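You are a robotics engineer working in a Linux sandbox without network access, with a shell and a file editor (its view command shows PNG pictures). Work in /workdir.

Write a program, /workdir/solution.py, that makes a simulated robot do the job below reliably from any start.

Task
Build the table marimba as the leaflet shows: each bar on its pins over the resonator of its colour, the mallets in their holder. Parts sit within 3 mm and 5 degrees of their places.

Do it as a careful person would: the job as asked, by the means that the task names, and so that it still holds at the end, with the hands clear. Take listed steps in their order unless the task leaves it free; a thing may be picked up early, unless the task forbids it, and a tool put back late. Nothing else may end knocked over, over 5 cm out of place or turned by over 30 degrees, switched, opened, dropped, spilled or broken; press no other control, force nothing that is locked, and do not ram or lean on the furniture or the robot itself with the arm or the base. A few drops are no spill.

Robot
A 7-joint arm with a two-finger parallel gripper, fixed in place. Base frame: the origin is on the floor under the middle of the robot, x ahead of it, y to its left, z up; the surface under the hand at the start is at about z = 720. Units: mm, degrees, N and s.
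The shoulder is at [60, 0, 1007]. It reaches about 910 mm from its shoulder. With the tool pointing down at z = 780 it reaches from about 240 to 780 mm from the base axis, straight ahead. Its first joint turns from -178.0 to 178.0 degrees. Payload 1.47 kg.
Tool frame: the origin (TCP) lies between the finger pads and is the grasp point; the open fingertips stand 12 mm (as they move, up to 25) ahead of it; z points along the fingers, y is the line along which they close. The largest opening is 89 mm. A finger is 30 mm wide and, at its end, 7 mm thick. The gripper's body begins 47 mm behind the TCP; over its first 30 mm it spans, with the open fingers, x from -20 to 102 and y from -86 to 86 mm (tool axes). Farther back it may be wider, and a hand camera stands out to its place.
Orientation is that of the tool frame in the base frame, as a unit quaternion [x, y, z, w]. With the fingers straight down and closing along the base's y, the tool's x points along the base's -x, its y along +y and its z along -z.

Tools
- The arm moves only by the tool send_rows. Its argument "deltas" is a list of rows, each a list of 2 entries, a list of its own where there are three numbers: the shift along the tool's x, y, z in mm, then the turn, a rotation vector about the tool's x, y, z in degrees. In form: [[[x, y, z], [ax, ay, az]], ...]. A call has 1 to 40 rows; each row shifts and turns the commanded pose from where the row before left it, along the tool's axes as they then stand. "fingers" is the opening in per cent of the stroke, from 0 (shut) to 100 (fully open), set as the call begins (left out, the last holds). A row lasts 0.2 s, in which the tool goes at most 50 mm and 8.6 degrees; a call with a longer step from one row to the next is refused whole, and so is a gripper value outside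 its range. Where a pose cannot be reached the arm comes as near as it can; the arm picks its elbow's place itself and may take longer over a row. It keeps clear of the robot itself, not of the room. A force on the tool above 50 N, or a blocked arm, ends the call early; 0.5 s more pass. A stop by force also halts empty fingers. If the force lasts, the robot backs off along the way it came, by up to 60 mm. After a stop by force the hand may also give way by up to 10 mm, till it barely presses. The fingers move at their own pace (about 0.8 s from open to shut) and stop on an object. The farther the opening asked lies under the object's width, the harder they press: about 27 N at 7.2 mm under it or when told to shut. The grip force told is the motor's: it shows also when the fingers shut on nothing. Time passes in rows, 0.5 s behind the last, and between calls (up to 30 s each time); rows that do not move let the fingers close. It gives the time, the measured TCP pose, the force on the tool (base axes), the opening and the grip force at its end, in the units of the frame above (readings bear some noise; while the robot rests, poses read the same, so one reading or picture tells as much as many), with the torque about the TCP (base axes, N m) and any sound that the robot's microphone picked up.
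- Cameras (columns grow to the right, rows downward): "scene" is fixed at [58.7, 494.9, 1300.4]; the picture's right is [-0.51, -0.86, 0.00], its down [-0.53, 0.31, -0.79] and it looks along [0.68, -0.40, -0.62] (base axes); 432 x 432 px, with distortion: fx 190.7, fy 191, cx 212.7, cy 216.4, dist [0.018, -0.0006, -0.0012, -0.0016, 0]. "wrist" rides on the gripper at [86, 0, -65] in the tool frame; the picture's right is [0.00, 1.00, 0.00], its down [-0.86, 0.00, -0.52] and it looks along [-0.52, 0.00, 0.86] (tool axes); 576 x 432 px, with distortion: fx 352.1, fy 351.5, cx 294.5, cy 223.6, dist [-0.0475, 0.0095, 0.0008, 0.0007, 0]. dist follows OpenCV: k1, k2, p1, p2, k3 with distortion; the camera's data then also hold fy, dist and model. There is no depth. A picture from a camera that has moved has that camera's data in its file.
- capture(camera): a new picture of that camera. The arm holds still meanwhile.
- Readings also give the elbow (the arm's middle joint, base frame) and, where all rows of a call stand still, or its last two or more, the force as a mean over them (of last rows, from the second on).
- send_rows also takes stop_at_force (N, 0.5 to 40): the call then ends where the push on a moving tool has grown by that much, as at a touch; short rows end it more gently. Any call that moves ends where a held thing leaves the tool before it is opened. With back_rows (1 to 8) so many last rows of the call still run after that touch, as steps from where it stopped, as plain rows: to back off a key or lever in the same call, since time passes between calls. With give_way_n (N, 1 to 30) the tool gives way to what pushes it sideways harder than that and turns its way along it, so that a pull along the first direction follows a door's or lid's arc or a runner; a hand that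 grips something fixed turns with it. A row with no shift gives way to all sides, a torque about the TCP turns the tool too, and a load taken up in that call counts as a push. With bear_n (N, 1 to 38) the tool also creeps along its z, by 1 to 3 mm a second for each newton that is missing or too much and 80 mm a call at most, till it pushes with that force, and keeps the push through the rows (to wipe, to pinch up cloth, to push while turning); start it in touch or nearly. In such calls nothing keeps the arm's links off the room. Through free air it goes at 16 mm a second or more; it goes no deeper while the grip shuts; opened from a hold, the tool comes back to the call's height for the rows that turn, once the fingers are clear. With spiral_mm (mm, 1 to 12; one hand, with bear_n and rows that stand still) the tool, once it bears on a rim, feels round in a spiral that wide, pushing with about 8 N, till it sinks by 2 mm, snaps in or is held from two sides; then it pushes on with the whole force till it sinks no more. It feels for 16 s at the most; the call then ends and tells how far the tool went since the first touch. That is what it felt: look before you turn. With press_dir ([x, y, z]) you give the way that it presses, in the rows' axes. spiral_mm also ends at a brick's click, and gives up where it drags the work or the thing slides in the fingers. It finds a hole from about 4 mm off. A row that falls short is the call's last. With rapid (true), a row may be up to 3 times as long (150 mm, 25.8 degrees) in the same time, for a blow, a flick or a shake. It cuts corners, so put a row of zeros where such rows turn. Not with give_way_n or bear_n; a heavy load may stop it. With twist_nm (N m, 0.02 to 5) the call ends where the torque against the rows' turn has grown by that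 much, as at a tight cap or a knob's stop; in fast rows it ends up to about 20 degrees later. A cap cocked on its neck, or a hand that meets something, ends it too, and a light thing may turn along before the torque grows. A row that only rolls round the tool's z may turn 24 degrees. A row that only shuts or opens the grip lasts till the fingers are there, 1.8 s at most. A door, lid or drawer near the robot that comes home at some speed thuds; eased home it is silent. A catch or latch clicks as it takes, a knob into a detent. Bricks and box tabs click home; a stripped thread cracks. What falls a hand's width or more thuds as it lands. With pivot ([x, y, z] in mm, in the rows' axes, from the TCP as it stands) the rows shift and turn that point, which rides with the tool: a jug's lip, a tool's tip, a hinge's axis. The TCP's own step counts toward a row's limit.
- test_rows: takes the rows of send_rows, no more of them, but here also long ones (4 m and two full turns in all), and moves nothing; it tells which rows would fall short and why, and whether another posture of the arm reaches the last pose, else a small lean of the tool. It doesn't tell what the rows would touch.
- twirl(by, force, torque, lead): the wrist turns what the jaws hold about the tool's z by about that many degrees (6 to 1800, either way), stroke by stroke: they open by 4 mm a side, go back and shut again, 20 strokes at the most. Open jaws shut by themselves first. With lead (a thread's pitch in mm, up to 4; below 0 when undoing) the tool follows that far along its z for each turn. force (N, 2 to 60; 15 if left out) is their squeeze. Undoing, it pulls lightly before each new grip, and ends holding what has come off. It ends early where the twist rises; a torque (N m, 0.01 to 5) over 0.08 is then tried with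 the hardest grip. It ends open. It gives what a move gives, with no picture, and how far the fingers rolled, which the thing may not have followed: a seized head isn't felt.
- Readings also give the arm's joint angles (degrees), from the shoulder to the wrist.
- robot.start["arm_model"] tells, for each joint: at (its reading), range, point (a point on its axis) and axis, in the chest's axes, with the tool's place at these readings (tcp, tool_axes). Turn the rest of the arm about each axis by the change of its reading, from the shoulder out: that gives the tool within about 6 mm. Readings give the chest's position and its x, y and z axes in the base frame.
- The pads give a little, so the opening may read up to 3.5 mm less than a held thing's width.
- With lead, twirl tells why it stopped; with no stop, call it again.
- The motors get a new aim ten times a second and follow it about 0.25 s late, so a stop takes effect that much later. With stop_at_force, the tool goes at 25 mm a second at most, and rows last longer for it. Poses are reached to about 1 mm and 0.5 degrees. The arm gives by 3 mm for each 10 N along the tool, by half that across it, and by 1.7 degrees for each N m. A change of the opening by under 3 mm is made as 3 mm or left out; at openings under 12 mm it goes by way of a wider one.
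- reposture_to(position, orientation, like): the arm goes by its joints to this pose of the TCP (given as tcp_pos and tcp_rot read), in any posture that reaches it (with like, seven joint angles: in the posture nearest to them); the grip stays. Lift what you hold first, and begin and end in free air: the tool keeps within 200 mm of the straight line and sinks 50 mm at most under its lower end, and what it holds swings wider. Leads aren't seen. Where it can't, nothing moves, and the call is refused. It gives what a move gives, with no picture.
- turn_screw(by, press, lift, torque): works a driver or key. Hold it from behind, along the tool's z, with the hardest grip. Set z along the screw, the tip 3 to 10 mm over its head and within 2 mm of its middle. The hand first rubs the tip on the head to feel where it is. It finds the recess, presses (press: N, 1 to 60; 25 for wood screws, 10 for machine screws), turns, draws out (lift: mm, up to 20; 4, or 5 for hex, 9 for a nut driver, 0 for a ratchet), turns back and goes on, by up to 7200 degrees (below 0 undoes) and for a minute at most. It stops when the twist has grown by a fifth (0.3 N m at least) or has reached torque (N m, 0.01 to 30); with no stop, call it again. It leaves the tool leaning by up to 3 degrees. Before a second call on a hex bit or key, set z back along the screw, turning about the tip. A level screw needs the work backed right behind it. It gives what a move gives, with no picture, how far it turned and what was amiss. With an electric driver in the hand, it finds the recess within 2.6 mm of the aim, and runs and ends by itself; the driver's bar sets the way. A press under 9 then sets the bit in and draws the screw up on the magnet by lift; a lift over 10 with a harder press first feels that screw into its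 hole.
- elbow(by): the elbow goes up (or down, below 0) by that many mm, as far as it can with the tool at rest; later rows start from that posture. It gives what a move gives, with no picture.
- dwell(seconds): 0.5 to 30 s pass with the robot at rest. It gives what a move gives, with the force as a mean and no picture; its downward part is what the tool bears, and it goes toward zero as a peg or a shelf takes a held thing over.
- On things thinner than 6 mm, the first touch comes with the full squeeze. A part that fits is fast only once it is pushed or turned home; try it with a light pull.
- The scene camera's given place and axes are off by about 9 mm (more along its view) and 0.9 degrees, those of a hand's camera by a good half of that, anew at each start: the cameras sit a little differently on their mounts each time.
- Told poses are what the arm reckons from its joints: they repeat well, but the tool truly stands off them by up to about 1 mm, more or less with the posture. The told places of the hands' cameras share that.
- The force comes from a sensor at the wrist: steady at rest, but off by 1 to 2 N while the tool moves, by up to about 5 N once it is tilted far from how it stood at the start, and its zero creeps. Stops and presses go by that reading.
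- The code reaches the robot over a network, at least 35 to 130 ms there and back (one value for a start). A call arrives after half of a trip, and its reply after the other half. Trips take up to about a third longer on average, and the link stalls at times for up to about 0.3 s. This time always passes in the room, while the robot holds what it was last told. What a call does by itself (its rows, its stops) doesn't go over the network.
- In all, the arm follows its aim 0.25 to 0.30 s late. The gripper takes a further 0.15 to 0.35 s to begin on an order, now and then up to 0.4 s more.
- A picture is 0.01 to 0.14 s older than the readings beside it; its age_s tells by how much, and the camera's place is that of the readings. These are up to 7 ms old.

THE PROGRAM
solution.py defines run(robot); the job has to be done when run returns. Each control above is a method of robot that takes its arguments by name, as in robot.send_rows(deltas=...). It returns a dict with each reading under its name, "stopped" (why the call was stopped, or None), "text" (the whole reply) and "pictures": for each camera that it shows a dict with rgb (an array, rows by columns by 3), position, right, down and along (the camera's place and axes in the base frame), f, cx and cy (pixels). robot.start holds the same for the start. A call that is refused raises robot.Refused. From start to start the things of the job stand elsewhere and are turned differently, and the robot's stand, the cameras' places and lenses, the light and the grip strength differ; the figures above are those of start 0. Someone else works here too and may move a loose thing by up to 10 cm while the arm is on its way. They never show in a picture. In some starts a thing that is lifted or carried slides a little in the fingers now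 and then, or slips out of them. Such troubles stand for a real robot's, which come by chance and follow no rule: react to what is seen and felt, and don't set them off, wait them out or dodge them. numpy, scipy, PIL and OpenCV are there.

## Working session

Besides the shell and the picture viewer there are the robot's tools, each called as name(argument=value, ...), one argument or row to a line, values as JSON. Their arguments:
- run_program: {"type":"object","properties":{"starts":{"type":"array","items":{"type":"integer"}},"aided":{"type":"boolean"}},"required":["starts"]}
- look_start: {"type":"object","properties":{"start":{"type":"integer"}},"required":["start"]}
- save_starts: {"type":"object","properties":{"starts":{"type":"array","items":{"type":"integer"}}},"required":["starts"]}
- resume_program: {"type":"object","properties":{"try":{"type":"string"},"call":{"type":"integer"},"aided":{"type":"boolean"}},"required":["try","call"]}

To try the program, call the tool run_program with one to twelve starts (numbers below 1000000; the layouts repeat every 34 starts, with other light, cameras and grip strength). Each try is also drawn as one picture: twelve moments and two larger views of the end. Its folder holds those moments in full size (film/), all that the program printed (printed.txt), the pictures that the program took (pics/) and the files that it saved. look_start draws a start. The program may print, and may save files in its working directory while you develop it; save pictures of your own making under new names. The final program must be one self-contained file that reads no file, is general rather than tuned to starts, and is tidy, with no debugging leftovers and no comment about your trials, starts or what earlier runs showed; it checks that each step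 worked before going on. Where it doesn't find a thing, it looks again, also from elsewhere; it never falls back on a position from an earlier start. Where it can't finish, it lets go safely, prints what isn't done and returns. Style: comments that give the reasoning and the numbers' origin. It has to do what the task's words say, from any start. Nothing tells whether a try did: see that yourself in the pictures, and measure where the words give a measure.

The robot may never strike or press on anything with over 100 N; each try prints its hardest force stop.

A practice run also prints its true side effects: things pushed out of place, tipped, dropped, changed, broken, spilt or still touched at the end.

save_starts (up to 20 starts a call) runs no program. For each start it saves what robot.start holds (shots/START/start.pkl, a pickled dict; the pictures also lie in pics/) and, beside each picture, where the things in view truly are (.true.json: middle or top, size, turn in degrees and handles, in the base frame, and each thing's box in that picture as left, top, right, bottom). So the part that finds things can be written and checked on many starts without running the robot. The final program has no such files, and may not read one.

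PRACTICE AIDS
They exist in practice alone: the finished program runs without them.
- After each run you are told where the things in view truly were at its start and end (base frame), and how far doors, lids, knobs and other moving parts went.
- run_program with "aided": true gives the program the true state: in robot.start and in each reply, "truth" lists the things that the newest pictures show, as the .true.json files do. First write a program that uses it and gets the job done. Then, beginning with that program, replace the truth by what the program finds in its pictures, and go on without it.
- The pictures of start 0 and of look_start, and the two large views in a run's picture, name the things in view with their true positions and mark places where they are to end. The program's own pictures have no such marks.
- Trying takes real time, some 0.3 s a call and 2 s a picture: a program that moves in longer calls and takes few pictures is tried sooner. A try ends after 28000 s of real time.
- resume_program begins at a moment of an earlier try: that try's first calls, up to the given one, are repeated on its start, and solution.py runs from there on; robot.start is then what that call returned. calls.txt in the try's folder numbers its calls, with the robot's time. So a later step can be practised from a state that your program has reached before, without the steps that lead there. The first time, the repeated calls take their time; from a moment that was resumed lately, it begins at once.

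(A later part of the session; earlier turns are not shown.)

```bash
cd /workdir && cat src/d_finding.py
```

```text
# ----------------------------------------------------------------------------------------------- finding


class Part:
    """One of the kit's loose parts: its shape, where it was last seen (or None) and whether it is built in."""

    def __init__(self, kind, shape, colour=None):
        self.kind, self.shape, self.colour = kind, shape, colour
        self.name = f"{colour} {kind}" if colour in COLOURS else kind
        self.at, self.done = None, False
        self.grips = self.spare_grips = self.seen = self.origin = None
        self.moves, self.cornered = 0, False
        self.failed = []        # the tool's poses in grips and drags that came to nothing

    def ways_to_lie(self):
        """Rotations that the part may rest in, near enough for a search to take over."""
        if self.kind == "bar":
            return [rot(yaw * Z) @ rot(pitch * Y) @ rot(roll * X)
                    for yaw, pitch, roll in lattice(range(0, 180, 9), (-9, 0, 9), (-22, 0, 22, 90))]
        rolls = range(0, 90, 15) if self.kind == "resonator" else [0]
        standing = [rot(tip * X) @ rot(roll * Z) for tip in (0, 180) for roll in rolls]
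        return standing + [rot(yaw * Z) @ rot(tilt * Y) for yaw, tilt in lattice(range(0, 360, 10), (8, 72, 88, 104))]


def patch_rays(picture, paint):
    """The rays to the patches of a paint, each patch's width and area per mm of its distance, and its purity.

    Paint is purer than wood of the same hue, and black purer than shade: cutting at several levels of purity
    parts a patch from such neighbours in any light.
    """
    soft = cv2.GaussianBlur(picture.rgb, (0, 0), 0.8) / 255
    purity = 0.9 - 3 * soft.max(2) if paint == "black" else np.ptp(soft, axis=2)
    rows = [np.zeros((0, 6))]
    for level in (0, 0.3, 0.42, 0.54, 0.66):
        mask = (picture.paints[PAINTS.index(paint)] > 0.5) & (purity > level)
        _, labels, stats, _ = cv2.connectedComponentsWithStats(mask.astype(np.uint8))
        mean = np.bincount(labels.ravel(), purity.ravel()) / np.maximum(stats[:, 4], 1)
        rows.append(np.c_[stats, mean][1:][stats[1:, 4] > 25])
    rows = np.vstack(rows)
    rows = rows[rows[:, 4] > 0.25 * rows[:, 2:4].max(1) ** 2]       # not a streak
    rays = picture.rays(rows[:, :2] + (rows[:, 2:4] - 1) / 2) if len(rows) else np.zeros((0, 3))
    return rays, rows[:, 2:4].max(1) / picture.focal[0], rows[:, 4] / picture.focal[0] ** 2, rows[:, 5]


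def colour_seeds(paint, pictures, boxes, around, reach):
    """Where rays to patches of a paint meet, within reach of a place, each with one of its rays; likeliest first."""
    patches = [patch_rays(picture, paint) for picture in pictures]
    heights = TABLE_Z + np.arange(6, 230, 3.0)
    seeds = []
    for picture, found in zip(pictures, patches):
        for ray, width, area, purity in zip(*found):
            depth = (heights - picture.eye[2]) / min(ray[2], -0.1)
            points = picture.eye + depth[:, None] * ray
            # A band, a collar, a head or half a bar shows as a patch 12 to 80 mm across.
            points = points[(area * depth ** 2 > 70) & (width * depth > 12) & (width * depth < 80) & (depth > 60) &
                            (np.linalg.norm(points[:, :2] - around[:2], axis=1) < reach)]
            if not len(points):
                continue
            votes = np.zeros((2, len(points)))
            for other, (rays, *_) in zip(pictures, patches):
                miss = np.linalg.norm(np.cross((points - other.eye)[:, None], rays), axis=2).min(1, initial=99)
                vote = np.exp(-(miss / 9) ** 2)
                votes += vote, np.maximum(other.sees(points, boxes), vote)
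            merit = votes[0] / (votes[1] + 1)
            seeds.append((merit.max() + purity * (paint in COLOURS), points[merit.argmax()], ray))
    chosen = []
    for _, point, ray in sorted(seeds, key=lambda seed: -seed[0]):
        if all(np.linalg.norm(point - other) > 14 for other, _ in chosen):
            chosen.append((point, ray))
    return chosen[:8 if paint in COLOURS else 24]


def specks(paint, pictures, boxes, tray):
    """Up to three places on the table where pictures agree on a trace of a paint that no known thing explains."""
    places = apply(tray, lattice(range(-330, 330, 8), range(-640, 641, 8), [10]))
    votes, views = np.zeros((2, len(places)))
    for picture in pictures:
        clear = picture.clear_down_to(TABLE_Z + 10, boxes.pick(boxes.middle[:, 2] > TABLE_Z + 5).grown(6))
        trace = cv2.dilate(picture.paints[PAINTS.index(paint)].astype(np.float32) * clear, np.ones((21, 21)))
        pixels, inside = picture.project(places)
        column, row = np.rint(pixels * inside[:, None]).astype(int).T
        votes, views = votes + inside * trace[row, column], views + inside * clear[row, column]
    merit, found = votes / (np.maximum(views, votes) + 1), []
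    while len(found) < 3 and merit.max() > 0.25:
        found.append(places[merit.argmax()])
        merit[np.linalg.norm(places - found[-1], axis=1) < 100] = 0
    return found


def colour_guesses(part, paint, seed, ray):
    """The part with its painted spot at the seed, or farther along the ray so that it rests on table or tray."""
    guesses = spread_over([seed - 3 * Z], part.ways_to_lie())
    if part.kind == "resonator":        # upside down, its tube hides most of the collar: the patch is off its middle
        upturned = spread_over(seed + lattice(range(-12, 13, 4), range(-12, 13, 4), [0]),
                               [rot(180 * X) @ rot(roll * Z) for roll in range(0, 90, 15)])
        guesses = np.concatenate([guesses, upturned]) @ pose(COLLAR / 2 * Z)
    if paint == "rosewood":             # the patch is the wood on one side of the band
        guesses = np.concatenate([guesses @ pose(end * (part.shape.length / 4 + 6) * X) for end in (1, -1)])
    above = part.shape.boxes.lowest(guesses) - TABLE_Z - TRAY_TOP / 2
    resting = guesses.copy()
    resting[:, :3, 3] += above[:, None] * ray / -min(ray[2], -0.1)
    return np.concatenate([guesses[above > -12], resting])


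def line_guesses(part, pictures, around, reach):
    """Poses of a rail or the panel along each long straight edge in the pictures."""
    # Each way to lie: the roll about the part's length, its middle's height and its upper edges' height.
    ways = [(0, 7, 14), (90, 7, 14), (-90, 7, 14)] if part.kind == "rail" else [(0, 24, 48), (90, 3, 6)]
    guesses = []
    for picture in pictures:
        outline = cv2.Canny(cv2.GaussianBlur(picture.rgb, (0, 0), 0.8).astype(np.uint8), 50, 110)
        lines = cv2.HoughLinesP(outline, 1, np.pi / 360, 50, minLineLength=70, maxLineGap=8)
        for ends, (roll, middle, top), floor in itertools.product([] if lines is None else lines, ways, (0, TRAY_TOP)):
            rays = picture.rays(ends)
            one, other = picture.eye + rays * (TABLE_Z + floor + top - picture.eye[2]) / np.minimum(rays[:, 2:], -0.1)
            slack = (part.shape.length - np.linalg.norm(other - one)) / 2
            if not -10 < slack < 130:
                continue
            along = unit(other - one)
            axes = np.c_[along, np.cross(Z, along), Z]
            side = abs(part.shape.corners[0] @ rot(roll * X)[1]) if roll else abs(part.shape.corners[0, 1])
            offsets = lattice(np.arange(-max(slack, 0) - 4, max(slack, 0) + 5, 8), (-side, side), [middle - top])
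            guesses.append(spread_over((one + other) / 2 + offsets @ axes.T, [axes @ rot(roll * X)]))
    guesses = np.concatenate(guesses) if guesses else np.zeros((0, 4, 4))
    return guesses[np.linalg.norm(guesses[:, :2, 3] - around[:2], axis=1) < reach]


def nearest_views(pictures, place, boxes, most=3):
    """The nearest few pictures that have a clear sight of a place."""
    probe = place + lattice((-15, 15), (-15, 15), [15])
    able = [picture for picture in pictures if picture.sees(probe, boxes).sum() > 1]
    return sorted(able, key=lambda picture: np.linalg.norm(picture.eye - place))[:most]


def settle(part, guess, pictures, boxes, play=LOOSE, reaches=WIDE):
    """Fits a loose part and settles what pictures leave open. Gives the pose and its Match."""
    at = fit(part.shape, guess, pictures, boxes, reaches, play)
    if part.kind == "bar" and at[2, 2] < 0:
        at = at @ turn(180 * X)         # both faces look alike
    if part.kind == "mallet":           # its roll is free: x is made level
        level = unit(np.cross(Y if at[2, 2] > 0.9 else Z, at[:3, 2]))
        at = pose(at[:3, 3], np.c_[level, np.cross(at[:3, 2], level), at[:3, 2]])
    match = Match(part.shape, at, pictures, boxes)
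    # What seems nearly level most likely is level, and rests on what is under it. From above, the lean of a
    # tube or a stick on its point is hardest to tell, but it can hardly have one.
    axis = abs(at[2, :3]).argmax()
    up = unit(at[:3, axis] * np.sign(at[2, axis]) + part.shape.droop * at[:3, 2])
    if angle(up, Z) < (18 if axis == 2 and part.kind in ("resonator", "mallet") else 3):
        level = nudge(at, 0 * Z, angle(up, Z) * unit(np.cross(up, Z)))
        floors = boxes.tops_near(apply(at, part.shape.corners.mean(0)), part.shape.length / 2)
        step = min(floors - part.shape.boxes.lowest(level), key=abs, default=9)
        rests = abs(step) < (4.4 if part.kind == "mallet" else 2.5)
        level = fit(part.shape, nudge(level, rests * step * Z), pictures, boxes, WIDE[3:],
                    (*play[:2], 0.03 if rests else play[2], 0.02, 0.02, 10))
        other = Match(part.shape, level, pictures, boxes)
        sunk = rests and step > 1 and part.kind != "mallet"         # no fit, however good, puts it into the floor
        if other.edges > match.edges - 0.1 or sunk:
            return level, other
    return at, match


def find(part, pictures, boxes, around, reach, seat):
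    """The poses within reach of a place that the pictures bear out for a part, each with its Match."""
    def tried(groups):
        rough = []
        for guesses, views, spread in groups:
            if views and len(guesses):
                search = Search(part.shape, views, boxes, np.median(guesses[:, 2, 3]))
                rough += zip(*search.best(guesses, spread, 14 if len(groups) == 1 else 3))
        rough = [(guess, nearest_views(pictures, guess[:3, 3], boxes, 4))
                 for guess, _ in sorted(rough, key=lambda pair: -pair[1])[:14]]
        fits = [settle(part, guess, views, boxes) for guess, views in rough if views]
        return [(at, match) for at, match in fits if match.good and part.shape.boxes.lowest(at) > TABLE_Z - 6]

    if part.kind in ("rail", "panel"):
        views = nearest_views(pictures, around, boxes, 5) or pictures
        found = tried([(line_guesses(part, views, around, reach), views, (5, 5, 2, 1, 1, 1))])
        # It may also have dropped on its way into its seat, and hang there askew.
        askew = seat @ spread_over(lattice(range(-32, 33, 8), [0], range(-18, 61, 6)),
                                   [rot(pitch * Y) for pitch in range(-24, 25, 3)])
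        deepest = part.shape.boxes.gaps(boxes, seat)[0] - 3        # its slots or holes are not in the boxes
        askew = askew[part.shape.boxes.gaps(boxes, askew) > deepest]
        hanging = tried([(askew, nearest_views(pictures, seat[:3, 3], NOTHING, 4), (2, 2, 3, 1, 1, 1))])
        return ([(at, match) for at, match in found if match.ends > 0.66] +
                [(at, match) for at, match in hanging if match.ends > 0.4])
    # Glare can wash a colour out; a resonator's black mouth and a bar's dark wood still show then.
    for paint in [part.colour] + {"resonator": ["black"], "bar": ["rosewood"], "mallet": []}[part.kind]:
        found = tried([(colour_guesses(part, paint, seed, ray), nearest_views(pictures, seed, boxes), (4, 4, 4, 6, 6, 6))
                       for seed, ray in colour_seeds(paint, pictures, boxes, around, reach)])
        if found:
            break
    return found


def packed(part, frame, pictures, boxes):
    """The same as find, for the places that the tray has for rails, panel and mallets."""
    places = {"rail": [(-168, -5, 7), (-210, -5, 7)], "panel": [(-124, -5, 24)], "mallet": [(15, -430, 147), (-55, -430, 147)]}
    found = []
    for place in places.get(part.kind, []):
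        guess = frame @ pose(place + TRAY_TOP * Z, rot(90 * Z))
        views = nearest_views(pictures, guess[:3, 3], boxes, 4)
        if views:
            found.append(settle(part, guess, views, boxes, (4, 4, 1, 1, 1, 5) if part.kind == "mallet" else LOOSE))
    return [(at, match) for at, match in found if match.score > 1.1]


def leanings(upright):
    """The poses of a mallet in a hole: 1.8 mm of play over 25 mm let it lean by 4 degrees."""
    leans = [rot(lean) for lean in lattice(np.arange(-4, 4.1, 0.8), np.arange(-4, 4.1, 0.8), [0])]
    return upright @ spread_over([-130 * Z], leans) @ pose(130 * Z)


def find_leaflet(frame, pictures):
    """The leaflet stands behind the frame and leans away from it. Gives its pose and its Match."""
    boxes = FRAME.boxes.at(frame)
    guesses = frame @ spread_over(lattice(np.arange(90, 330, 8), np.arange(-300, 301, 10), [0]),
                                  [rot(yaw * Z) @ rot(LEAFLET_LEAN * Y) for yaw in range(-24, 25, 3)])
    guess = Search(LEAFLET, pictures, boxes, TABLE_Z).best(guesses, (4, 4, 1, 0, 0, 1), 4)[0][0]
    at = fit(LEAFLET, guess, pictures, boxes, play=(10, 10, 3, 0.3, 2, 5))
    return at, Match(LEAFLET, at, pictures, boxes, within=2)


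def kit():
    return ([Part("resonator", resonator_shape(colour), colour) for colour in COLOURS] +
            [Part("panel", panel_shape())] + [Part("rail", rail_shape()) for _ in range(2)] +
            [Part("bar", bar_shape(colour), colour) for colour in COLOURS] +
            [Part("mallet", mallet_shape(), "black") for _ in range(2)])
```

```bash
cd /workdir && cat src/e_arm.py src/f_grips.py
```

```text
# --------------------------------------------------------------------------------------------------- arm

STILL = [[0, 0, 0], [0, 0, 0]]


class Trouble(Exception):
    """A step did not work out. The job looks again and tries anew."""


def between(start, end, share):
    shift, vector = difference(start, end)
    return nudge(start, share * shift, share * vector)


def raised(matrix, height):
    return nudge(matrix, height * Z)


def rows_along(way):
    steps = [inverse(one) @ other for one, other in zip(way, way[1:])]
    return [[step[:3, 3].tolist(), rot_vector(step[:3, :3]).tolist()] for step in steps]


class Arm:
    """The arm's kinematics, the pose last commanded (aim) and the latest readings."""

    def __init__(self, robot):
        self.robot, self.reading = robot, robot.start
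        model, chest = robot.start["arm_model"], np.array(robot.start["chest position"])
        self.zero, self.points, self.axes = np.array(model["at"]), model["point"] + chest, unit(np.array(model["axis"]))
        self.tip = pose(model["tcp"] + chest, Rotation.from_matrix(np.transpose(model["tool_axes"])).as_matrix())
        self.limits = np.array(model["range"]) + np.outer((4, 4, 4, 9, 4, 4, 4), (1, -1))   # the model is not exact
        self.limits[1, 0] = -48     # leaning back farther, the arm folds up against its own stand
        self.limits[3, 0] = 27      # by the model, the arm is at full stretch with the elbow at 23 degrees
        self.limits[5, 0] = 18      # with the sixth joint near 0 the wrist is straight, and may flip over
        self.mount, self.miss, self.comparisons = MOUNT, np.zeros(3), []
        self.aim = self.tool

    @property
    def tool(self):
        return pose(self.reading["tcp_pos"] + self.miss, Rotation.from_quat(self.reading["tcp_rot"]).as_matrix())

    @property
    def joints(self):
        return np.array(self.reading["joint angles"], float)

    @property
    def opening(self):
        return self.reading["grip_width"]

    @property
    def wrench(self):
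        return np.array([self.reading["force"], self.reading["torque"]], float)

    def compare(self, told):
        """Learns from the camera's told poses where its mount is, and by how much the tool misses what it is told.

        The one offset turns with the tool and the other does not, which tells them apart. They are up to 8 mm and
        0.7 mm, and each move ends some 0.45 mm off by chance.
        """
        offset = (told @ inverse(MOUNT))[:3, 3] - (self.aim[:3, 3] - self.miss)
        self.comparisons.append(np.c_[self.aim[:3, :3], X, Y, offset])
        rows = np.vstack(self.comparisons + [np.c_[np.diag(0.45 / np.array((8, 8, 8, 0.7, 0.7))), np.zeros(5)]])
        offsets = np.linalg.lstsq(rows[:, :5], rows[:, 5], rcond=None)[0]
        self.aim = nudge(self.aim, np.r_[offsets[3:], 0] - self.miss)
        self.mount, self.miss = pose(offsets[:3]) @ MOUNT, np.r_[offsets[3:], 0]

    def chain(self, joints):
        """The tool's pose, and a point on each joint's axis and its direction, at these joint angles."""
        carried, points, axes = np.eye(4), [], []
        for point, axis, by in zip(self.points, self.axes, joints - self.zero):
            points.append(apply(carried, point))
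            axes.append(carried[:3, :3] @ axis)
            turned = rot(by * axis)
            carried = carried @ pose(point - turned @ point, turned)
        return carried @ self.tip, np.array(points), np.array(axes)

    def solve(self, target, joints):
        """Joint angles near the given ones that reach a pose, or None. The third joint, the spare one, stays."""
        joints = np.array(joints, float)
        for _ in range(30):
            tool, points, axes = self.chain(joints)
            shift, vector = difference(tool, target)
            error = np.r_[shift, 300 * np.radians(vector)]      # a turn counts as at a lever of 300 mm
            if np.linalg.norm(error) < 1:
                return joints
            jacobian = np.c_[np.cross(axes, tool[:3, 3] - points), 300 * axes].T * (1, 1, 0, 1, 1, 1, 1)
            step = np.degrees(jacobian.T @ np.linalg.solve(jacobian @ jacobian.T + 100 * np.eye(6), error))
            joints += step * min(1, 25 / abs(step).max())
        return None

    def allows(self, joints):
        return joints is not None and (joints > self.limits[:, 0]).all() and (joints < self.limits[:, 1]).all()

    def near_enough(self, poses):
        """A quick test of reach for many poses. By the model the sixth joint lies 247 mm behind the TCP and 76 mm
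        off the tool's axis, and gets 649 mm away from the shoulder."""
        local = np.einsum("...i,...ij->...j", self.points[0] - poses[..., :3, 3], poses[..., :3, :3])
        return np.hypot(np.hypot(local[..., 0], local[..., 1]) - 76, local[..., 2] + 247) < 649

    def reaches(self, poses):
        """Whether the arm gets to each of some poses without a change of posture."""
        return all(self.allows(self.solve(at, self.joints)) for at in poses)

    def posture(self, path):
        """The joint angles at each pose of a path that the arm can follow with its elbow up, or None."""
        target = path[0]
        wrist = apply(target, -247 * Z) - self.points[0]
        if not self.near_enough(np.array(path)).all():
            return None
        for swing in (0, 35, -35):
            joints = np.array([np.degrees(np.arctan2(wrist[1], wrist[0])) - swing / 3, 10, swing, 90, 0, 70, 0])
            roll = self.chain(joints)[0][:3, :3].T @ target[:3, :3]
            joints[6] = np.degrees(np.arctan2(roll[1, 0] - roll[0, 1], roll[0, 0] + roll[1, 1]))
            joints = self.solve(target, joints)
            if joints is None:
                return None
            joints[6] = (joints[6] + 180) % 360 - 180
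            along = [joints]
            while self.allows(along[-1]) and len(along) < len(path):
                along.append(self.solve(path[len(along)], along[-1]))
            if self.allows(along[-1]):
                return np.array(along)
        return None

    def forearm(self, joints):
        """A box round the forearm, which is some 110 mm thick."""
        _, points, axes = self.chain(joints)
        return Boxes.of([(-55, 55, -60, 60, -330, 50)]).at(
            pose(points[5], np.c_[np.cross(axes[5], axes[4]), axes[5], axes[4]]))

    def send(self, rows, **options):
        try:
            self.reading = self.robot.send_rows(deltas=rows, **options)
        except self.robot.Refused as refusal:
            raise Trouble(f"a move was refused: {refusal}") from refusal
        return self.reading["stopped"]

    def slide(self, *targets, step=30.0, feel=None):
        """Goes in straight lines through poses, step mm a row. Says whether it got through.

        With feel it ends where the force has grown by that many N.
        """
        way = [self.aim]
        for target in targets:
            far, turned = apart(way[-1], target)
            count, start = max(1, int(np.ceil(max(far / step, turned / 6) - 0.01))), way[-1]
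            way += [between(start, target, share) for share in np.arange(1, count + 1) / count]
        if apart(*way[-2:])[0] > 16:        # after a sudden stop the arm would swing on by some mm
            way[-1:-1] = [between(*way[-2:], share) for share in (0.6, 0.87)]
        rows = rows_along(way)
        for first in range(0, len(rows), 40):
            if self.send(rows[first:first + 40], **({"stop_at_force": feel} if feel else {})):
                self.aim = self.tool
                if feel:        # a touch leaves the aim on the line, as far along as the tool got
                    line = way[-1][:3, 3] - way[0][:3, 3]
                    self.aim = between(way[0], way[-1], (self.tool[:3, 3] - way[0][:3, 3]) @ line / (line @ line))
                return False
        self.aim = targets[-1]
        return True

    def press(self, seconds, shift=0 * Z, **manner):
        """Bears straight down with 8 N, still or on its way, then eases off: the arm gives by 2.4 mm under that."""
        way = [nudge(self.aim, share * shift) for share in np.linspace(0, 1, round(seconds / 0.2) + 1)]
        stopped = self.send(rows_along(way), bear_n=8, press_dir=(-Z @ self.aim[:3, :3]).tolist(), **manner)
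        if not stopped:
            self.send(rows_along([self.aim, raised(self.aim, 2)]))
        self.aim = self.tool

    def draw_up(self, height):
        """Rises slowly and gives way sideways, so that a part leaves a close hole without jamming in it."""
        count = int(np.clip(height / 3, 1, 40))
        self.send(rows_along([raised(self.aim, up) for up in np.linspace(0, height, count + 1)]), give_way_n=2)
        self.aim = self.tool

    def swing(self, target, joints, splits=2):
        """Goes to a pose by the joints. A swing that is refused as too wide is made in halves."""
        try:
            self.reading = self.robot.reposture_to(position=(target[:3, 3] - self.miss).tolist(), like=joints.tolist(),
                                                   orientation=Rotation.from_matrix(target[:3, :3]).as_quat().tolist())
        except self.robot.Refused:
            middle = (self.joints + joints) / 2
            return (splits > 0 and self.swing(self.chain(middle)[0], middle, splits - 1)
                    and self.swing(target, joints, splits - 1))
        self.aim = self.tool if self.reading["stopped"] else target
        return not self.reading["stopped"]

    def close_gently(self):
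        """Shuts the fingers and lets the hand centre itself on a part that cannot come to meet it."""
        self.send([STILL] * 9, fingers=0, give_way_n=1.5)
        self.aim = self.tool

    def fingers(self, opening):
        """Sets the opening in mm; the stroke is 89 mm, and the fingers end 0.4 mm short of what is asked."""
        self.send([STILL], fingers=float(np.clip((opening + 0.4) / 0.89, 0, 100)) if opening else 0)


# ------------------------------------------------------------------------------------------------- grips

STEEPEST = 66       # the tool's greatest tilt, in degrees: flatter, the hand meets the table
LOOK_BACK = 75      # how far back from a grip the camera looks at the part: it is then in the picture's middle
LIFT = 45           # takes a part out of the tray's deepest socket, 30 mm
HOVER = 12          # how high a part is held over what takes it, for a look
LET_GO = 6          # the fingers open by this much to let go: 3 mm a side fits between collars, 13 mm apart


def grips_on(shape, block, across, anchors, depths, least=50):
    """Grips on two opposite faces of a block of a shape (a row for Boxes.of), which close along axis across.

    The fingertips pass each of the anchors by each of the depths, from all sides round that axis, and the
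    pads must cover least square mm.
    Gives the width, the tool's poses in the part's frame and a cost that falls with the pads' hold.
    """
    block, closing = np.reshape(block, (3, 2)), np.eye(3)[across]
    width = np.ptp(block[across])
    square_on = np.c_[np.cross(closing, -Z), closing, -Z] if across < 2 else np.c_[Y, Z, X]
    turns = [square_on @ rot(tilt * Y) @ rot(flip * Z) for tilt in range(0, 360, 10) for flip in (0, 180)]
    offsets = lattice((-7, 0, 7), [0], np.array(depths) - fingertip(width))
    holds = (spread_over(anchors, turns)[:, None] @ spread_over(offsets, [np.eye(3)])).reshape(-1, 4, 4)
    face = lattice(*([0] if axis == across else np.arange(low + 1, high, 2) for axis, (low, high) in enumerate(block)))
    local = np.einsum("nki,nij->nkj", face - holds[:, None, :3, 3], holds[:, :3, :3]) - fingertip(width) * Z
    touched = (abs(local[..., 0]) < 15) & (local[..., 2] < 0) & (local[..., 2] > -30)
    area = 4.0 * touched.sum(1) + 1e-6
    lever = np.linalg.norm(4 * touched @ face / area[:, None] - shape.corners.mean(0), axis=1)
    cost = 250 / area + (lever / 60) ** 2 + 0.1 * np.tile(abs(offsets[:, 0]) > 0, len(holds) // len(offsets))
    able = area > least
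    able[able] = hand_boxes(width + 1).gaps(shape.boxes, holds[able], 1) > 0
    return width, holds[able], cost[able]


def grips(part):
    """The families of grips that can set a part in its place, and of those that can only move it elsewhere."""
    shape = part.shape
    if part.kind == "resonator":
        collar, tube = (-16, 16, -16, 16, -COLLAR, 0), (-13, 13, -13, 13, TAPER - shape.length, -COLLAR)
        along = np.outer(np.linspace(-32, TAPER + 4 - shape.length, 3), Z)
        # With no room beside it, the collar's 3 mm ledge can be pinched. The depths keep the fingertips 0.6 mm off
        # the tube as they come from 0, 10, 20, 30 and 40 degrees round it.
        pinch = grips_on(shape, collar, 2, [-COLLAR / 2 * Z], (-13.6, -15.7, -17.3, -18.4, -19), least=10)
        return ([grips_on(shape, collar, across, [-6 * Z], (0, 3, 6, 10)) for across in (0, 1)],
                [grips_on(shape, tube, across, along, (-7, 0, 6)) for across in (0, 1)] + [pinch])
    if part.kind == "bar":
        half = shape.length / 2
        along = np.outer((0, -18, 18, -36, 36, 10 - half, half - 10), X)
        return [grips_on(shape, (-half, half, -14, 14, -6, 6), 1, along, (-3.8, -1, 1, 3))], []
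    if part.kind == "rail":
        return [grips_on(shape, (-184, 184, -7, 7, -7, 7), 1, np.outer((0, -40, 40), X), (-3.4, -1.5, 1, 3.5))], []
    if part.kind == "panel":
        return [grips_on(shape, (-169, 169, -3, 3, -24, 24), 1, np.outer((0, -40, 40), X), (-6, 0))], []
    width, holds, cost = grips_on(shape, (-12, 12, -12, 12, -12, 12), 0, [0 * Z], (8, 14))
    rolls = range(0, 180, 30)           # a mallet's head is round
    holds, cost = np.concatenate([turn(roll * Z) @ holds for roll in rolls]), np.tile(cost, len(rolls))
    # To aim its point the camera has to see it: between the picture's top, 31 degrees up, and the head in the middle.
    point = apply(np.linalg.inv(holds @ MOUNT), [-147 * Z])[:, 0]
    in_sight = abs(np.degrees(np.arctan2(point[:, 1], point[:, 2])) + 13) < 17
    return [(width, holds[in_sight], cost[in_sight])], [(width, holds[~in_sight], cost[~in_sight])]


def seats(part, frame, side):
    """The poses in which a part is in its place, all alike to the eye. Of twins, side 1 is the farther one."""
    y = PITCH * (3 - COLOURS.index(part.colour)) if part.colour in COLOURS else 0
    place, yaw, symmetry = {
        "resonator": ((0, y, RACK_TOP + COLLAR), 0, 90),
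        "panel": ((SLOT_X, 0, SLOT_FLOOR + 24), 90, 180),
        "rail": ((side * RAIL_X, 0, WALL_TOP + 7), 90 - side * np.degrees(np.arctan(RAIL_SLOPE)), 180),
        "bar": ((0, y, WALL_TOP + 14 + 6), 0, 180),
        "mallet": ((side * HOLDER_X, HOLDER_Y, HOLDER_TOP - HOLDER_DEPTH + 147), 0, 30)}[part.kind]
    turns = [rot((yaw + more) * Z) @ rot(flip * X) for more in range(0, 360, symmetry)
             for flip in ((0, 180) if part.kind == "panel" else (0,))]
    return frame @ spread_over([place], turns)


def way_in(part):
    """How far a part goes down from where it first meets what takes it, to its seat."""
    return {"resonator": part.shape.length - COLLAR, "panel": WALL_TOP - SLOT_FLOOR, "rail": DOWEL_TOP - WALL_TOP,
            "bar": PIN, "mallet": HOLDER_DEPTH}[part.kind]


def tilts(poses):
    return np.degrees(np.arccos(np.clip(-poses[..., 2, 2], -1, 1)))


class Planner:
    """Chooses how to grip a part so that the hand is free where it takes it and where it puts it."""

    def __init__(self, arm, fixed, loose, unknown, failed):
        self.arm, self.fixed, self.loose, self.unknown, self.failed = arm, fixed, loose, unknown, failed

    def crowding(self, paths, opening):
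        """A cost for how near the hand comes to things along each path (n, k, 4, 4); infinite if too near.

        The fingers go by feel, so at a price they may come close to fixed things. Loose things, which a
        touch topples, and the hand's bulk, which is less well known, get more room.
        """
        fingers = finger_boxes(opening)
        hand = Boxes.join([fingers.pick(fingers.middle[:, 2] > -15), fingers.pick(fingers.middle[:, 2] <= -15).grown(2),
                           PALM.grown(3)])
        gaps = np.full((2, len(paths)), 20.0)
        for k in range(paths.shape[1]):
            for gap, boxes in zip(gaps, (self.fixed, self.loose)):
                able = (gaps[0] > 0.3) & (gaps[1] > 2.5)
                gap[able] = np.minimum(gap[able], hand.gaps(boxes, paths[able, k], 20))
        able = (gaps[0] > 0.3) & (gaps[1] > 2.5)
        cost = np.full(len(paths), np.inf)
        cost[able] = (1.5 * np.exp((1.3 - gaps[0, able]) / 2) + 4 * (gaps[0, able] < 1.3) +
                      3 * np.exp((2.5 - gaps[1, able]) / 4) + 0.5 * (hand.gaps(self.unknown, paths[able, 0], 1) < 0))
        return cost

    def strain(self, path):
        """A cost for the arm's posture along a path; infinite if it cannot follow it or the forearm hits."""
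        joints = self.arm.posture(path)
        if joints is None or self.arm.forearm(joints[0]).gaps(Boxes.join([self.fixed, self.loose]), np.eye(4))[0] < 10:
            return np.inf
        bent_back = max(0.0, abs(joints[0, 4]) - 90)        # with its wrist bent back, the arm can hardly raise the hand
        if bent_back and self.arm.posture([path[0], raised(path[-1], 75), raised(path[-1], 150)]) is None:
            return np.inf
        spare = np.minimum(joints - self.arm.limits[:, 0], self.arm.limits[:, 1] - joints).min()
        return np.exp(-spare / 8) + 0.3 * (joints[0, 6] / 170) ** 2 + abs(joints[0, 2]) / 70 + bent_back / 10

    def takings(self, at, width, holds):
        """For each grip on a part at a pose: its path (grip, way down, way up), its cost and the best opening."""
        tools = at @ holds
        paths = np.stack([tools @ pose(-back * Z) for back in (0, LOOK_BACK / 3, 2 * LOOK_BACK / 3, LOOK_BACK)] +
                         [pose(up * Z) @ tools for up in (LIFT / 2, LIFT)], 1)
        able = (tilts(tools) < STEEPEST) & self.arm.near_enough(paths).all(1)
        cost, openings = np.where(able, (tilts(tools) / 40) ** 2, np.inf), np.full(len(holds), 14.0)
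        for failed in self.failed:      # a grip within 25 mm and some 20 degrees of one that failed may fail again
            cost += 3 * (np.linalg.norm((tools - failed)[:, :3] * (36, 36, 36, 1), axis=(1, 2)) < 25)
        cost[able] += self.crowding(paths[able][:, [0, 4, 5]], width) / 2
        able = np.isfinite(cost)
        # Seven millimetres a side forgive any error of sight; where room is short, half of that will do.
        wide, narrow = (self.crowding(paths[able, :4], width + more) / 2 for more in (14, 7))
        cost[able] += np.minimum(wide, narrow + 0.5)
        openings[able] = np.where(wide < narrow + 0.5, 14, 7)
        return paths, cost, width + openings

    def puttings(self, goals, drops, rise, width, holds):
        """For each grip and each goal: the cost, and the least of the drops that leaves the fingers room."""
        tools = goals[None] @ holds[:, None]
        cost, drop = np.full(tools.shape[:2], np.inf), np.zeros(tools.shape[:2])
        able = (tilts(tools) < STEEPEST) & self.arm.near_enough(tools) & self.arm.near_enough(pose(rise * Z) @ tools)
        for height in drops:
            paths = np.stack([pose(up * Z) @ tools[able] for up in (height, height + 25, rise)], 1)
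            trial = np.full_like(cost, np.inf)
            trial[able] = self.crowding(paths, width + LET_GO) + (tilts(tools[able]) / 40) ** 2 + (height > 0) + height / 8
            drop[trial < cost] = height
            cost = np.minimum(cost, trial)
        return cost, drop

    def choose(self, at, families, places):
        """The cheapest Plan to bring a part from a pose (None: it is in the hand) to one of its Places, or None."""
        options, (goals, drops, rise, watch, _) = [], places
        for width, holds, cost in families:
            able = (tilts(goals[None] @ holds[:, None]) < STEEPEST).any(1)
            holds, cost = holds[able], cost[able]
            paths, openings = [None] * len(holds), np.zeros(len(holds))
            if at is not None:
                paths, taking, openings = self.takings(at, width, holds)
                cost = cost + taking
            able = np.argsort(cost)[:min(400, np.isfinite(cost).sum())]
            putting, drop = self.puttings(goals, drops, rise, width, holds[able])
            for row, goal in zip(*np.nonzero(np.isfinite(putting))):
                k = able[row]
                options.append(Plan(cost[k] + putting[row, goal], width, openings[k], holds[k], paths[k], goals[goal],
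                                    drop[row, goal]))
        best, strains = None, {}
        for plan in sorted(options, key=lambda option: option.cost):
            if len(strains) > 600 or (best and plan.cost > best.cost - 0.1):
                break
            tool = plan.goal @ plan.hold
            cost = plan.cost + 3 * self.fixed.hide(apply(raised(tool, rise), MOUNT[:3, 3]), watch).any()
            for path in ([] if at is None else [plan.path[[0, 3, 5]]]) + [np.array([tool, raised(tool, rise)])]:
                key = np.r_[path[0, :3, 3] / 12, path[0, :3, :3].ravel() * 20].round().tobytes()    # near poses share it
                if key not in strains and cost < np.inf:
                    strains[key] = self.strain(path)
                cost += strains.get(key, np.inf)
            if cost < (best.cost if best else np.inf):
                best = plan._replace(cost=cost)
        return best

    def dragging(self, shape, at, ground):
        """The tool's path (over, on and after) to drag a lying part into the open by the shut fingertips, or None.

        The spot that is pressed needs a free way; the rest can trail round a corner, but is better off without.
        """
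        things, drags = Boxes.join([self.fixed, self.loose]), []
        tall = things.pick(things.middle[:, 2] + things.half[:, 2] > TABLE_Z + 30)
        middle = shape.ends.mean(0)
        for spot in apply(at, middle + 0.6 * np.r_[shape.ends - middle, [0 * Z]]):      # pressed at an end, it would tip
            spot[2] = shape.boxes.at(at).tops_near(spot, 0).max()
            piece = Boxes.of([(-13, 13, -13, 13, shape.boxes.lowest(at) + 2 - spot[2], 0)])
            for heading, far in itertools.product(range(0, 360, 15), (40, 70, 100)):
                shifts = spread_over(np.outer(np.linspace(0, far, 21), rot(heading * Z) @ X), [np.eye(3)])
                way = shifts @ pose(spot)
                gaps, whole = piece.gaps(things, way), shape.boxes.gaps(things, shifts @ raised(at, 2), 0)
                if gaps.min() > min(gaps[0], 0) - 1 and piece.gaps(ground, way[-1])[0] < -13:
                    room = shape.boxes.gaps(tall, shifts[-1] @ at, 30)[0] + piece.gaps(tall, way[-1], 70)[0]
                    again = sum(np.linalg.norm((failed - way[-1])[:2, 3]) < 50 for failed in self.failed)
                    drags.append((far / 10 + 10 * (whole[0] - whole.min()) + 100 * again - room, way[::10, :3, 3]))
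        turns = [rot(yaw * Z) @ rot((180 + pitch) * Y) @ rot(roll * X)
                 for yaw, pitch, roll in lattice(range(0, 360, 30), (0, 12, -12, 25, -25, 45, -45), (0, 20, -20, 38, -38))]
        tools = spread_over(7 * np.array([0 * Z, X, -X, Y, -Y]), turns)
        awkward = (tilts(tools) / 40) ** 2 + tools[:, :3, 3].any(1) / 2
        # Of slanting fingertips, the lowest edge or corner touches.
        corners = np.c_[-np.sign(tools[:, 2, :2].round(2)) * (13, 7), np.full(len(tools), fingertip(0))]
        tools[:, :3, 3] -= np.einsum("nij,nj->ni", tools[:, :3, :3], corners)
        for _, way in sorted(drags, key=lambda drag: drag[0])[:40]:
            paths = np.stack([pose(point) @ tools for point in (way[0] + LIFT * Z, *way, way[-1] + LIFT * Z)], 1)
            cost = self.crowding(paths, 0) + awkward
            cost[np.argsort(cost)[40:]] = np.inf
            cost += [self.strain(path) if able else 0 for path, able in zip(paths, np.isfinite(cost))]
            if cost.min() < 10:
                return paths[cost.argmin(), [0, 1, 3]]
        return None


Plan = collections.namedtuple("Plan", "cost width opening hold path goal drop")
# Where a part may go, the heights it may drop from, the height of the way in, points that the camera should
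# see from there, and whether that is its seat.
Places = collections.namedtuple("Places", "goals drops rise watch final")
```

```bash
cd /workdir && sed -n 1,360p src/g_job.py
```

```text
# --------------------------------------------------------------------------------------------------- job

# Views of the kit about the frame's origin: the camera's place, the point it looks at and its yaw. Together they
# show the tray and the table round it twice over, and the frame from four sides.
SURVEY = [((-80, 330, 450), (-60, 350, 20), 0), ((-10, 430, 400), (-30, 360, 20), 70), ((-30, 230, 370), (0, 60, 110), 90),
          ((-130, 0, 390), (20, 0, 110), 135), ((-110, 0, 410), (-150, 0, 20), 0), ((-30, -230, 370), (0, -60, 110), -90),
          ((-10, -410, 420), (-30, -340, 20), -70), ((-80, -320, 450), (-60, -340, 20), 0)]
# The same for checking the work: from both ends and from the front.
INSPECTION = [((-60, 200, 400), (0, 50, 130), 60), ((-130, 0, 390), (10, 0, 120), 135), ((-60, -250, 420), (0, -90, 130), -60)]


def viewpoint(eye, target, yaw):
    """The tool's pose that has the camera look from eye at target, the picture's top towards yaw."""
    along = unit(np.subtract(target, eye))
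    right = unit(np.cross(along, rot(yaw * Z) @ X))
    return pose(eye, np.c_[right, np.cross(along, right), along]) @ inverse(MOUNT)


class Job:
    def __init__(self, robot):
        self.robot, self.arm, self.parts = robot, Arm(robot), kit()
        self.frame = self.tray = self.leaflet = None
        self.mount_error = np.eye(4)
        self.held = self.plan = None        # the part in the fingers, and the Plan that says how it is held
        self.held_width, self.overview = 0.0, []

    # ---- what is where

    def surroundings(self):
        """The boxes of table, tray and leaflet. Till they are found, all up to 200 mm over the table counts."""
        if self.tray is None:
            return Boxes.of([(150, 1200, -700, 700, 0, TABLE_Z + 200)])
        return Boxes.join([TRAY.at(self.tray)] + ([] if self.leaflet is None else [LEAFLET.boxes.at(self.leaflet)]))

    def boxes_of(self, done, without=None):
        return Boxes.join(part.shape.boxes.at(part.at) for part in self.parts
                          if part.at is not None and part.done == done and part is not without)

    def fixed(self, without=None):
        """The boxes of what stays put: the surroundings, the frame and the parts that are built in."""
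        frame = NOTHING if self.frame is None else FRAME.boxes.at(self.frame)
        return Boxes.join([self.surroundings(), frame, self.boxes_of(True, without)])

    def things(self, without=None):
        return Boxes.join([self.fixed(without), self.boxes_of(False, without)])

    def planner(self, part):
        return Planner(self.arm, self.fixed(part), self.boxes_of(False, part), BESIDE_TRAY.at(self.tray), part.failed)

    def look(self):
        data = self.robot.capture(camera="wrist")["pictures"]["wrist"]
        self.arm.compare(told_pose(data))
        return Picture(data, self.arm.opening, self.arm.mount, self.mount_error)

    def look_from(self, views):
        """Pictures from those of the views (eye, target, yaw) that the arm can take, at another yaw if need be."""
        pictures = []
        for eye, target, yaw in views:
            for twist in (0, 30, -30, 60, -60):
                view = viewpoint(eye, target, yaw + twist)
                if self.load().gaps(self.things(), view)[0] < 20:
                    continue
                try:
                    self.travel(view)
                except Trouble:
                    continue
                pictures.append(self.look())
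                break
        return pictures

    def look_all_over(self, shift=(0, 0, 0), twist=0):
        return self.look_from((apply(self.tray, np.add(eye, shift)), apply(self.tray, target), yaw + twist)
                              for eye, target, yaw in SURVEY)

    def find_the_frame(self):
        """Finds the frame from high up, then pins it down together with the camera's seat on the hand."""
        for attempt, (x, y) in enumerate(((520, 0), (520, 200), (520, -200), (400, 0), (620, 0))):
            for picture in self.look_from([((min(x, 540), y, 1270), (x, y, TABLE_Z), 0)]):
                yaws = np.arange(-30, 31, 2.5) if attempt else (-2.5, 0, 2.5)
                at, match = find_frame(picture, pose((x + 30, y, TABLE_Z)), 160, yaws)
                if match.edges > 0.8 and match.count > 150:
                    self.frame = self.tray = pose((*at[:2, 3], TABLE_Z), rot(rot_vector(at[:3, :3])[2] * Z))
                    self.leaflet = find_leaflet(self.frame, [picture])[0]
                    self.overview = [picture] + self.look_all_over()
                    fitted = calibrate(self.frame, self.overview)
                    if fitted:
                        self.frame, self.mount_error = fitted
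                        self.tray = self.frame
                        at, match = find_leaflet(self.frame, self.overview)
                        self.leaflet = at if match.good else None
                        return
        raise Trouble("the frame is not to be seen")

    def track_frame(self, pictures):
        """Measures the frame anew, as it has some 3 mm of play in the tray; what is built in goes with it.

        Seen together with a part it shares that picture's errors, and these drop out. But one picture may show few
        edges across the frame, so it takes several to tell of a larger shift.
        """
        boxes = Boxes.join([self.surroundings(), self.boxes_of(True), self.boxes_of(False)] +
                           ([self.held.shape.boxes.at(self.arm.tool @ inverse(self.plan.hold))] if self.held else []))
        searches = [(WIDE[2:], 0.3, 0.05)] + (len(pictures) > 1) * [((12, 9) + WIDE, 5, 0)]
        fits = []
        for reaches, play, bonus in searches:
            at = fit(FRAME, self.frame, pictures, boxes, reaches, (play, play, 0.5, 0.03, 0.03, play / 6))
            fits.append((Match(FRAME, at, pictures, boxes).edges + bonus, at))
        edges, at = max(fits, key=lambda pair: pair[0])
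        if edges > 0.55:
            shift, vector = difference(self.frame, at)
            before, self.frame = self.frame, nudge(self.frame, shift * (1, 1, 0), vector * Z)
            for part in self.parts:
                if part.done:
                    part.at = self.frame @ inverse(before) @ part.at

    def assign(self, sightings):
        """Gives each part the best of its sightings (part, pose, Match) that no other part has taken."""
        for part, at, _ in sorted(sightings, key=lambda sighting: -sighting[2].score):
            others = Boxes.join(other.shape.boxes.at(other.at) for other in self.parts if other.at is not None)
            others = others.pick(others.half[:, 0] > 2)         # a bar may well be on its pins
            if part.at is None and part.shape.boxes.gaps(others, at)[0] > -4:
                part.at = at

    def missing(self):
        return [part for part in self.parts if part.at is None and part is not self.held]

    def locate(self, pictures, around=None, reach=750):
        """Looks in pictures for the parts whose place isn't known."""
        if around is None:
            around = apply(self.tray, (-100, 0, 0))
            self.assign([(part, *seen) for part in self.missing()
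                         for seen in packed(part, self.tray, pictures, self.things())])
        # A part that another one hides matches only once that one is known, so there are several rounds.
        wanted = None
        while wanted != self.missing():
            wanted, things = self.missing(), self.things()
            found = {name: find(part, pictures, things, around, reach, self.places(part).goals[0])
                     for name, part in {part.name: part for part in wanted}.items()}
            self.assign([(part, *seen) for part in wanted for seen in found[part.name]])

    def look_round(self, place, height, aside):
        """Looks at a place from two sides, from that high and that far aside, and checks the loose parts near it."""
        target = np.r_[place[:2], TABLE_Z + 30]
        inward, far = -unit(target * (1, 1, 0)), np.linalg.norm(target[:2])
        eye = target + inward * (far - np.clip(far - 60, 430, 950 - height)) + height * Z       # where the arm gets to
        heading = np.degrees(np.arctan2(target[1], target[0]))
        self.recheck(self.look_from((eye + side * aside * np.cross(Z, inward), target, heading - side * 75)
                                    for side in (1, -1)), target, 250)

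    def look_for(self, part, around):
        """Looks for a part where it was last, then all over from ever new places, and closely at traces of its paint."""
        if part.at is None and around is not None:
            self.look_round(around, 370, 70)
        for shift, twist in (((0, 0, 0), 0), ((-70, 0, 20), 25), ((50, 0, 0), -25)):
            if part.at is None:
                self.overview = self.look_all_over(shift, twist)
                self.recheck(self.overview, None, 750)
            if part.at is None and part.colour:
                for place in specks(part.colour, self.overview, self.things(), self.tray):
                    if part.at is None:
                        self.look_round(place + shift, 270, 130 + twist)
        if part.at is None:
            raise Trouble(f"the {part.name} is not to be seen")

    def recheck(self, pictures, around, reach, closely=None):
        """Checks the loose parts that pictures should show; those that have been moved are looked for in them.

        The part to be checked closely is measured anew even if it seems to be where it was.
        """
        for part in self.parts:
            if part.at is None or part.done or (around is not None and np.linalg.norm(part.at[:3, 3] - around) > reach):
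                continue
            boxes = self.things(part)
            views = nearest_views(pictures, part.at[:3, 3], boxes)
            match = Match(part.shape, part.at, views, boxes) if views else None
            if match and match.count > 25 and (part is closely or not match.confirms):
                # One picture tells height poorly, so unless it clearly says otherwise the height stays as known.
                kept = settle(part, part.at, views, boxes, (5, 5, 0.3, 0.7, 0.7, 6))
                loose = settle(part, part.at, views, boxes, reaches=(12, 9) + WIDE)
                at, match = loose if loose[1].edges > kept[1].edges + 0.07 else kept
                along = apply(inverse(part.at), at[:3, 3])[0]
                if part.kind == "panel" and len(views) == 1 and abs(along) < 4:
                    at = at @ pose(-along * X)      # edge on, it shows just one end, too far off to be precise
                if match.confirms:
                    part.at = at
                elif match.score < 0.7:
                    part.at = None
        if pictures and self.missing():
            self.locate(pictures, around, reach)

    # ---- getting about

    def load(self):
        """The boxes of the hand and of what it holds, in the tool's frame."""
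        hand = hand_boxes(self.arm.opening)
        return Boxes.join([hand, self.held.shape.boxes.at(inverse(self.plan.hold))]) if self.held else hand

    def free(self, path, things, room):
        """Whether the load keeps that much room along a path, or no less than it has at the path's ends."""
        gaps = self.load().gaps(things, path)
        return gaps.min() > min(room, gaps[0] - 1, gaps[-1] - 1)

    def ways_up(self, start, things, height):
        """Free straight ways (their middle and top) from a pose to where the load is above a height.

        Near full stretch the arm cannot rise straight up: the hand has to lean outward or come nearer in.
        """
        lift, outward = max(0.0, height - self.load().lowest(start)), unit(start[:3, 3] * (1, 1, 0))
        for inward, lean in ((0, 0), (0, 12), (50, 0), (0, 24), (100, 0), (50, 24), (160, 0), (-60, 0)):
            top = nudge(start, lift * Z - inward * outward, lean * np.cross(outward, Z))
            line = [between(start, top, share) for share in np.linspace(0, 1, 7)]
            if self.free(line, things, 6):
                yield line[3::3]

    def travel(self, target, then=None):
        """Goes to a pose, over the top of all things, in a posture from which the pose then is in reach too."""
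        arm, things = self.arm, self.things()
        far, turned = apart(arm.aim, target)
        ahead = [target] + ([] if then is None else [then])
        if (far < 130 and turned < 20 and arm.reaches(ahead) and
                self.free([between(arm.aim, target, share) for share in np.linspace(0, 1, 8)], things, 6)):
            return self.arrive(arm.slide(target))
        # The tallest things are the mallets: 170 mm in the tray and 220 mm in their holder.
        tallest = TABLE_Z + (220 if any(part.done and part.kind == "mallet" for part in self.parts) else 170)
        for height, by_home in itertools.product(tallest + np.array((35, 90, 170)), (False, True)):
            for way in self.ways_up(target, things, height):
                end, joints = way[-1], arm.posture(ahead[::-1] + way)
                if joints is not None:
                    break
            else:
                continue
            straight_up = raised(arm.aim, max(0.0, height - self.load().lowest(arm.aim)))
            start = next((way[-1] for way in self.ways_up(arm.aim, things, height) if arm.reaches(way)), straight_up)
            stops = [arm.solve(start, arm.joints), joints[-1]]
            stops[0] = arm.joints if stops[0] is None else stops[0]
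            if by_home:         # a posture with the hand high and pointing down, halfway round
                stops.insert(1, np.mean(stops, 0) * (1, 0, 0, 0, 0, 0, 1) + (0, -10, 0, 90, 0, 80, 0))
            arcs = [[arm.chain(one + share * (other - one))[0] for share in np.linspace(0, 1, 20)]
                    for one, other in zip(stops, stops[1:])]
            if all(self.free(arc, things, 22) for arc in arcs):
                if sum(apart(arm.aim, start)) > 3:
                    self.arrive(arm.slide(start, step=40))
                tops = [arc[-1] for arc in arcs[:-1]] + [end]
                if all(arm.swing(top, stop) for top, stop in zip(tops, stops[1:])):
                    return self.arrive(sum(apart(end, target)) < 0.1 or arm.slide(target, step=40))
                self.arrive(went=True)
        raise Trouble("there is no free way")

    def check_hold(self):
        part = self.held
        if part and self.arm.opening < self.held_width - 4:
            self.held_width, part.seen = self.arm.opening, self.arm.tool[:3, 3]
            if self.held_width > 4:
                raise Trouble(f"the fingers slipped onto a thinner piece of the {part.name}")
            self.held = None
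            raise Trouble(f"the {part.name} slipped out of the fingers")

    def arrive(self, went):
        """Checks a move: the part is still held, nothing was in the way, and the tool is where it should be."""
        if apart(self.arm.tool, self.arm.aim)[0] > 2:
            self.arm.send([STILL] * 3)      # it may not have come to rest yet
        self.check_hold()
        far, turned = apart(self.arm.tool, self.arm.aim)
        if far > 2 or turned > 1:       # more than the arm's usual error: it has been told something else
            self.arm.aim = self.arm.tool
        if not went or far > 6 or turned > 3:
            raise Trouble("a move was cut short")

    # ---- taking and putting

    def places(self, part):
        """The Places of a part's seat. Of twins, the first takes the farther seat unless it is at the nearer one."""
        def nearness(other):
            return apply(inverse(self.frame), other.at[:3, 3])[0] if other.at is not None else 0

        taken = [other for other in self.parts if other.name == part.name and other.done and other is not part]
        side = -np.sign(nearness(taken[0])) if taken else 1
        if not taken and part.at is not None and apart(part.at, seats(part, self.frame, -1)[0])[0] < 15:
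            side = -1
        # A tube that is in its hole slides home by itself, so fingers held aslant may let go of it early.
        drops = (0, 5, 10, 15) if part.kind == "resonator" else (0,)
        goals, rise = seats(part, self.frame, side), way_in(part) + HOVER
        point = apply(raised(goals[0], rise), lattice((-6, 6), (-6, 6), [-147])) if part.kind == "mallet" else []
        return Places(goals, drops, rise, point, True)

    def seat_near(self, part, at):
        return min(self.places(part).goals, key=lambda goal: sum(apart(goal, at)))

    def resting_places(self, part):
        """Places for laying a resonator or a mallet down on bare ground near by: first those from which a grip at
        45 degrees can take it and stand it up, then any."""
        planner, things, places = self.planner(part), self.things(part), self.places(part)
        upright = things.pick(things.middle[:, 2] > TABLE_Z + 5)
        spots = lattice(range(-260, 41, 30), (-540, -500, -300, 300, 360, 480, 520), [0])
        spots[:, 2] = np.where((abs(spots - TRAY.middle[1]) < TRAY.half[1])[:, :2].all(1), TRAY_TOP, 0)
        handy, bare = [], []
        # Near spots come first; beside the tray, the hand might meet things that are not of the kit.
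        remote = np.linalg.norm(apply(self.tray, spots) - part.at[:3, 3], axis=1) + 2 * np.maximum(abs(spots[:, 1]) - 440, 0)
        for spot in apply(self.tray, spots[remote.argsort()]):
            yaws = np.degrees(np.arctan2(spot[1], spot[0])) + np.sign(spot[1]) * np.array((-60, 60, -100, 100, 0, 180))
            lying = spread_over([spot + (0.7 - part.shape.corners[0, 0]) * Z], [rot(yaw * Z) @ rot(-90 * Y) for yaw in yaws])
            lying = [at for at in lying[part.shape.boxes.gaps(upright, lying) > 10] if self.bare(part, at)]
            bare += lying
            handy += itertools.islice((at for at in lying if planner.choose(at, part.grips, places)), 1)
            if len(handy) > 3:
                break
        rolls = [turn(np.degrees(part.shape.droop) * Y) @ turn(roll * Z) for roll in range(0, 360, 90)]
        return [Places(np.array([at @ roll for at in poses for roll in rolls]), (0, 4, 8), 40, [], False)
                for poses in (handy, bare) if poses]

    def bare(self, part, at):
        """Whether the ground under a pose is of one level and looks plain: no edge of anything, nothing unknown."""
        ground = apply(at, lattice([part.shape.corners[0, 0]], range(-24, 25, 6), range(-int(part.shape.length) - 10, 20, 6)))
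        on_tray = (abs(apply(inverse(self.tray), ground) - TRAY.middle[1]) < TRAY.half[1] + 1)[:, :2].all(1)
        views = [view for view in self.overview if view.sees(ground + Z, self.things()).all()]
        if on_tray.any() != on_tray.all() or not views:
            return False
        colours = cv2.remap(views[0].rgb, views[0].project(ground)[0][None], None, cv2.INTER_LINEAR)[0]
        tints = colours / (colours.sum(1, keepdims=True) + 1)       # shadows change the brightness alone
        return np.percentile(abs(tints - np.median(tints, 0)).max(1), 92) < 0.025

    def prepare(self, part):
        """A Plan for a part and its Places: its seat, or just a better place to take it from."""
        if part.grips is None:
            part.grips, part.spare_grips = grips(part)
        places = self.places(part)
        plan = self.planner(part).choose(part.at, part.grips, places)
        if part.spare_grips and (plan is None or (plan.cost > 10 and not part.moves)):
            for aside in self.resting_places(part) if part.moves < 4 else []:
                other = self.planner(part).choose(part.at, part.grips + part.spare_grips, aside)
                if other and (plan is None or other.cost < plan.cost - 3):
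                    return other, aside
                if plan:
                    break
        return plan, places

    def face(self, part, before, on, opening):
        """Brings the hand before a part. Says whether a picture from there shows the part where it was thought."""
        arm, planned = self.arm, part.at
        if arm.opening > opening + 3 or (arm.opening < opening - 3 and self.load().lowest(arm.aim) > TABLE_Z + 150):
            arm.fingers(opening)
        self.travel(before, on)
        if abs(arm.opening - opening) > 3:
            arm.fingers(opening)
        picture = self.look()
        self.recheck([picture], part.seen, 220, part)
        if part.at is None or not Match(part.shape, part.at, [picture], self.things(part)).confirms:
            part.at = None
            return False
        far, turned = apart(planned, part.at)
        return far < 6 and turned < 8

    def drag(self, part):
        """Drags a part that the hand has no room to take. The pads have more friction on it than the ground has."""
        arm, path = self.arm, None
        # At first it gets another look, and the other parts get their turn, which may make room.
        if part.cornered and apply(part.at, part.shape.corners)[:, 2].max() < TABLE_Z + 70:
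            path = self.planner(part).dragging(part.shape, part.at, OPEN_GROUND.at(self.tray))
        if path is None:
            part.at, part.cornered = None, True
            raise Trouble(f"the hand finds no room to take the {part.name}")
```

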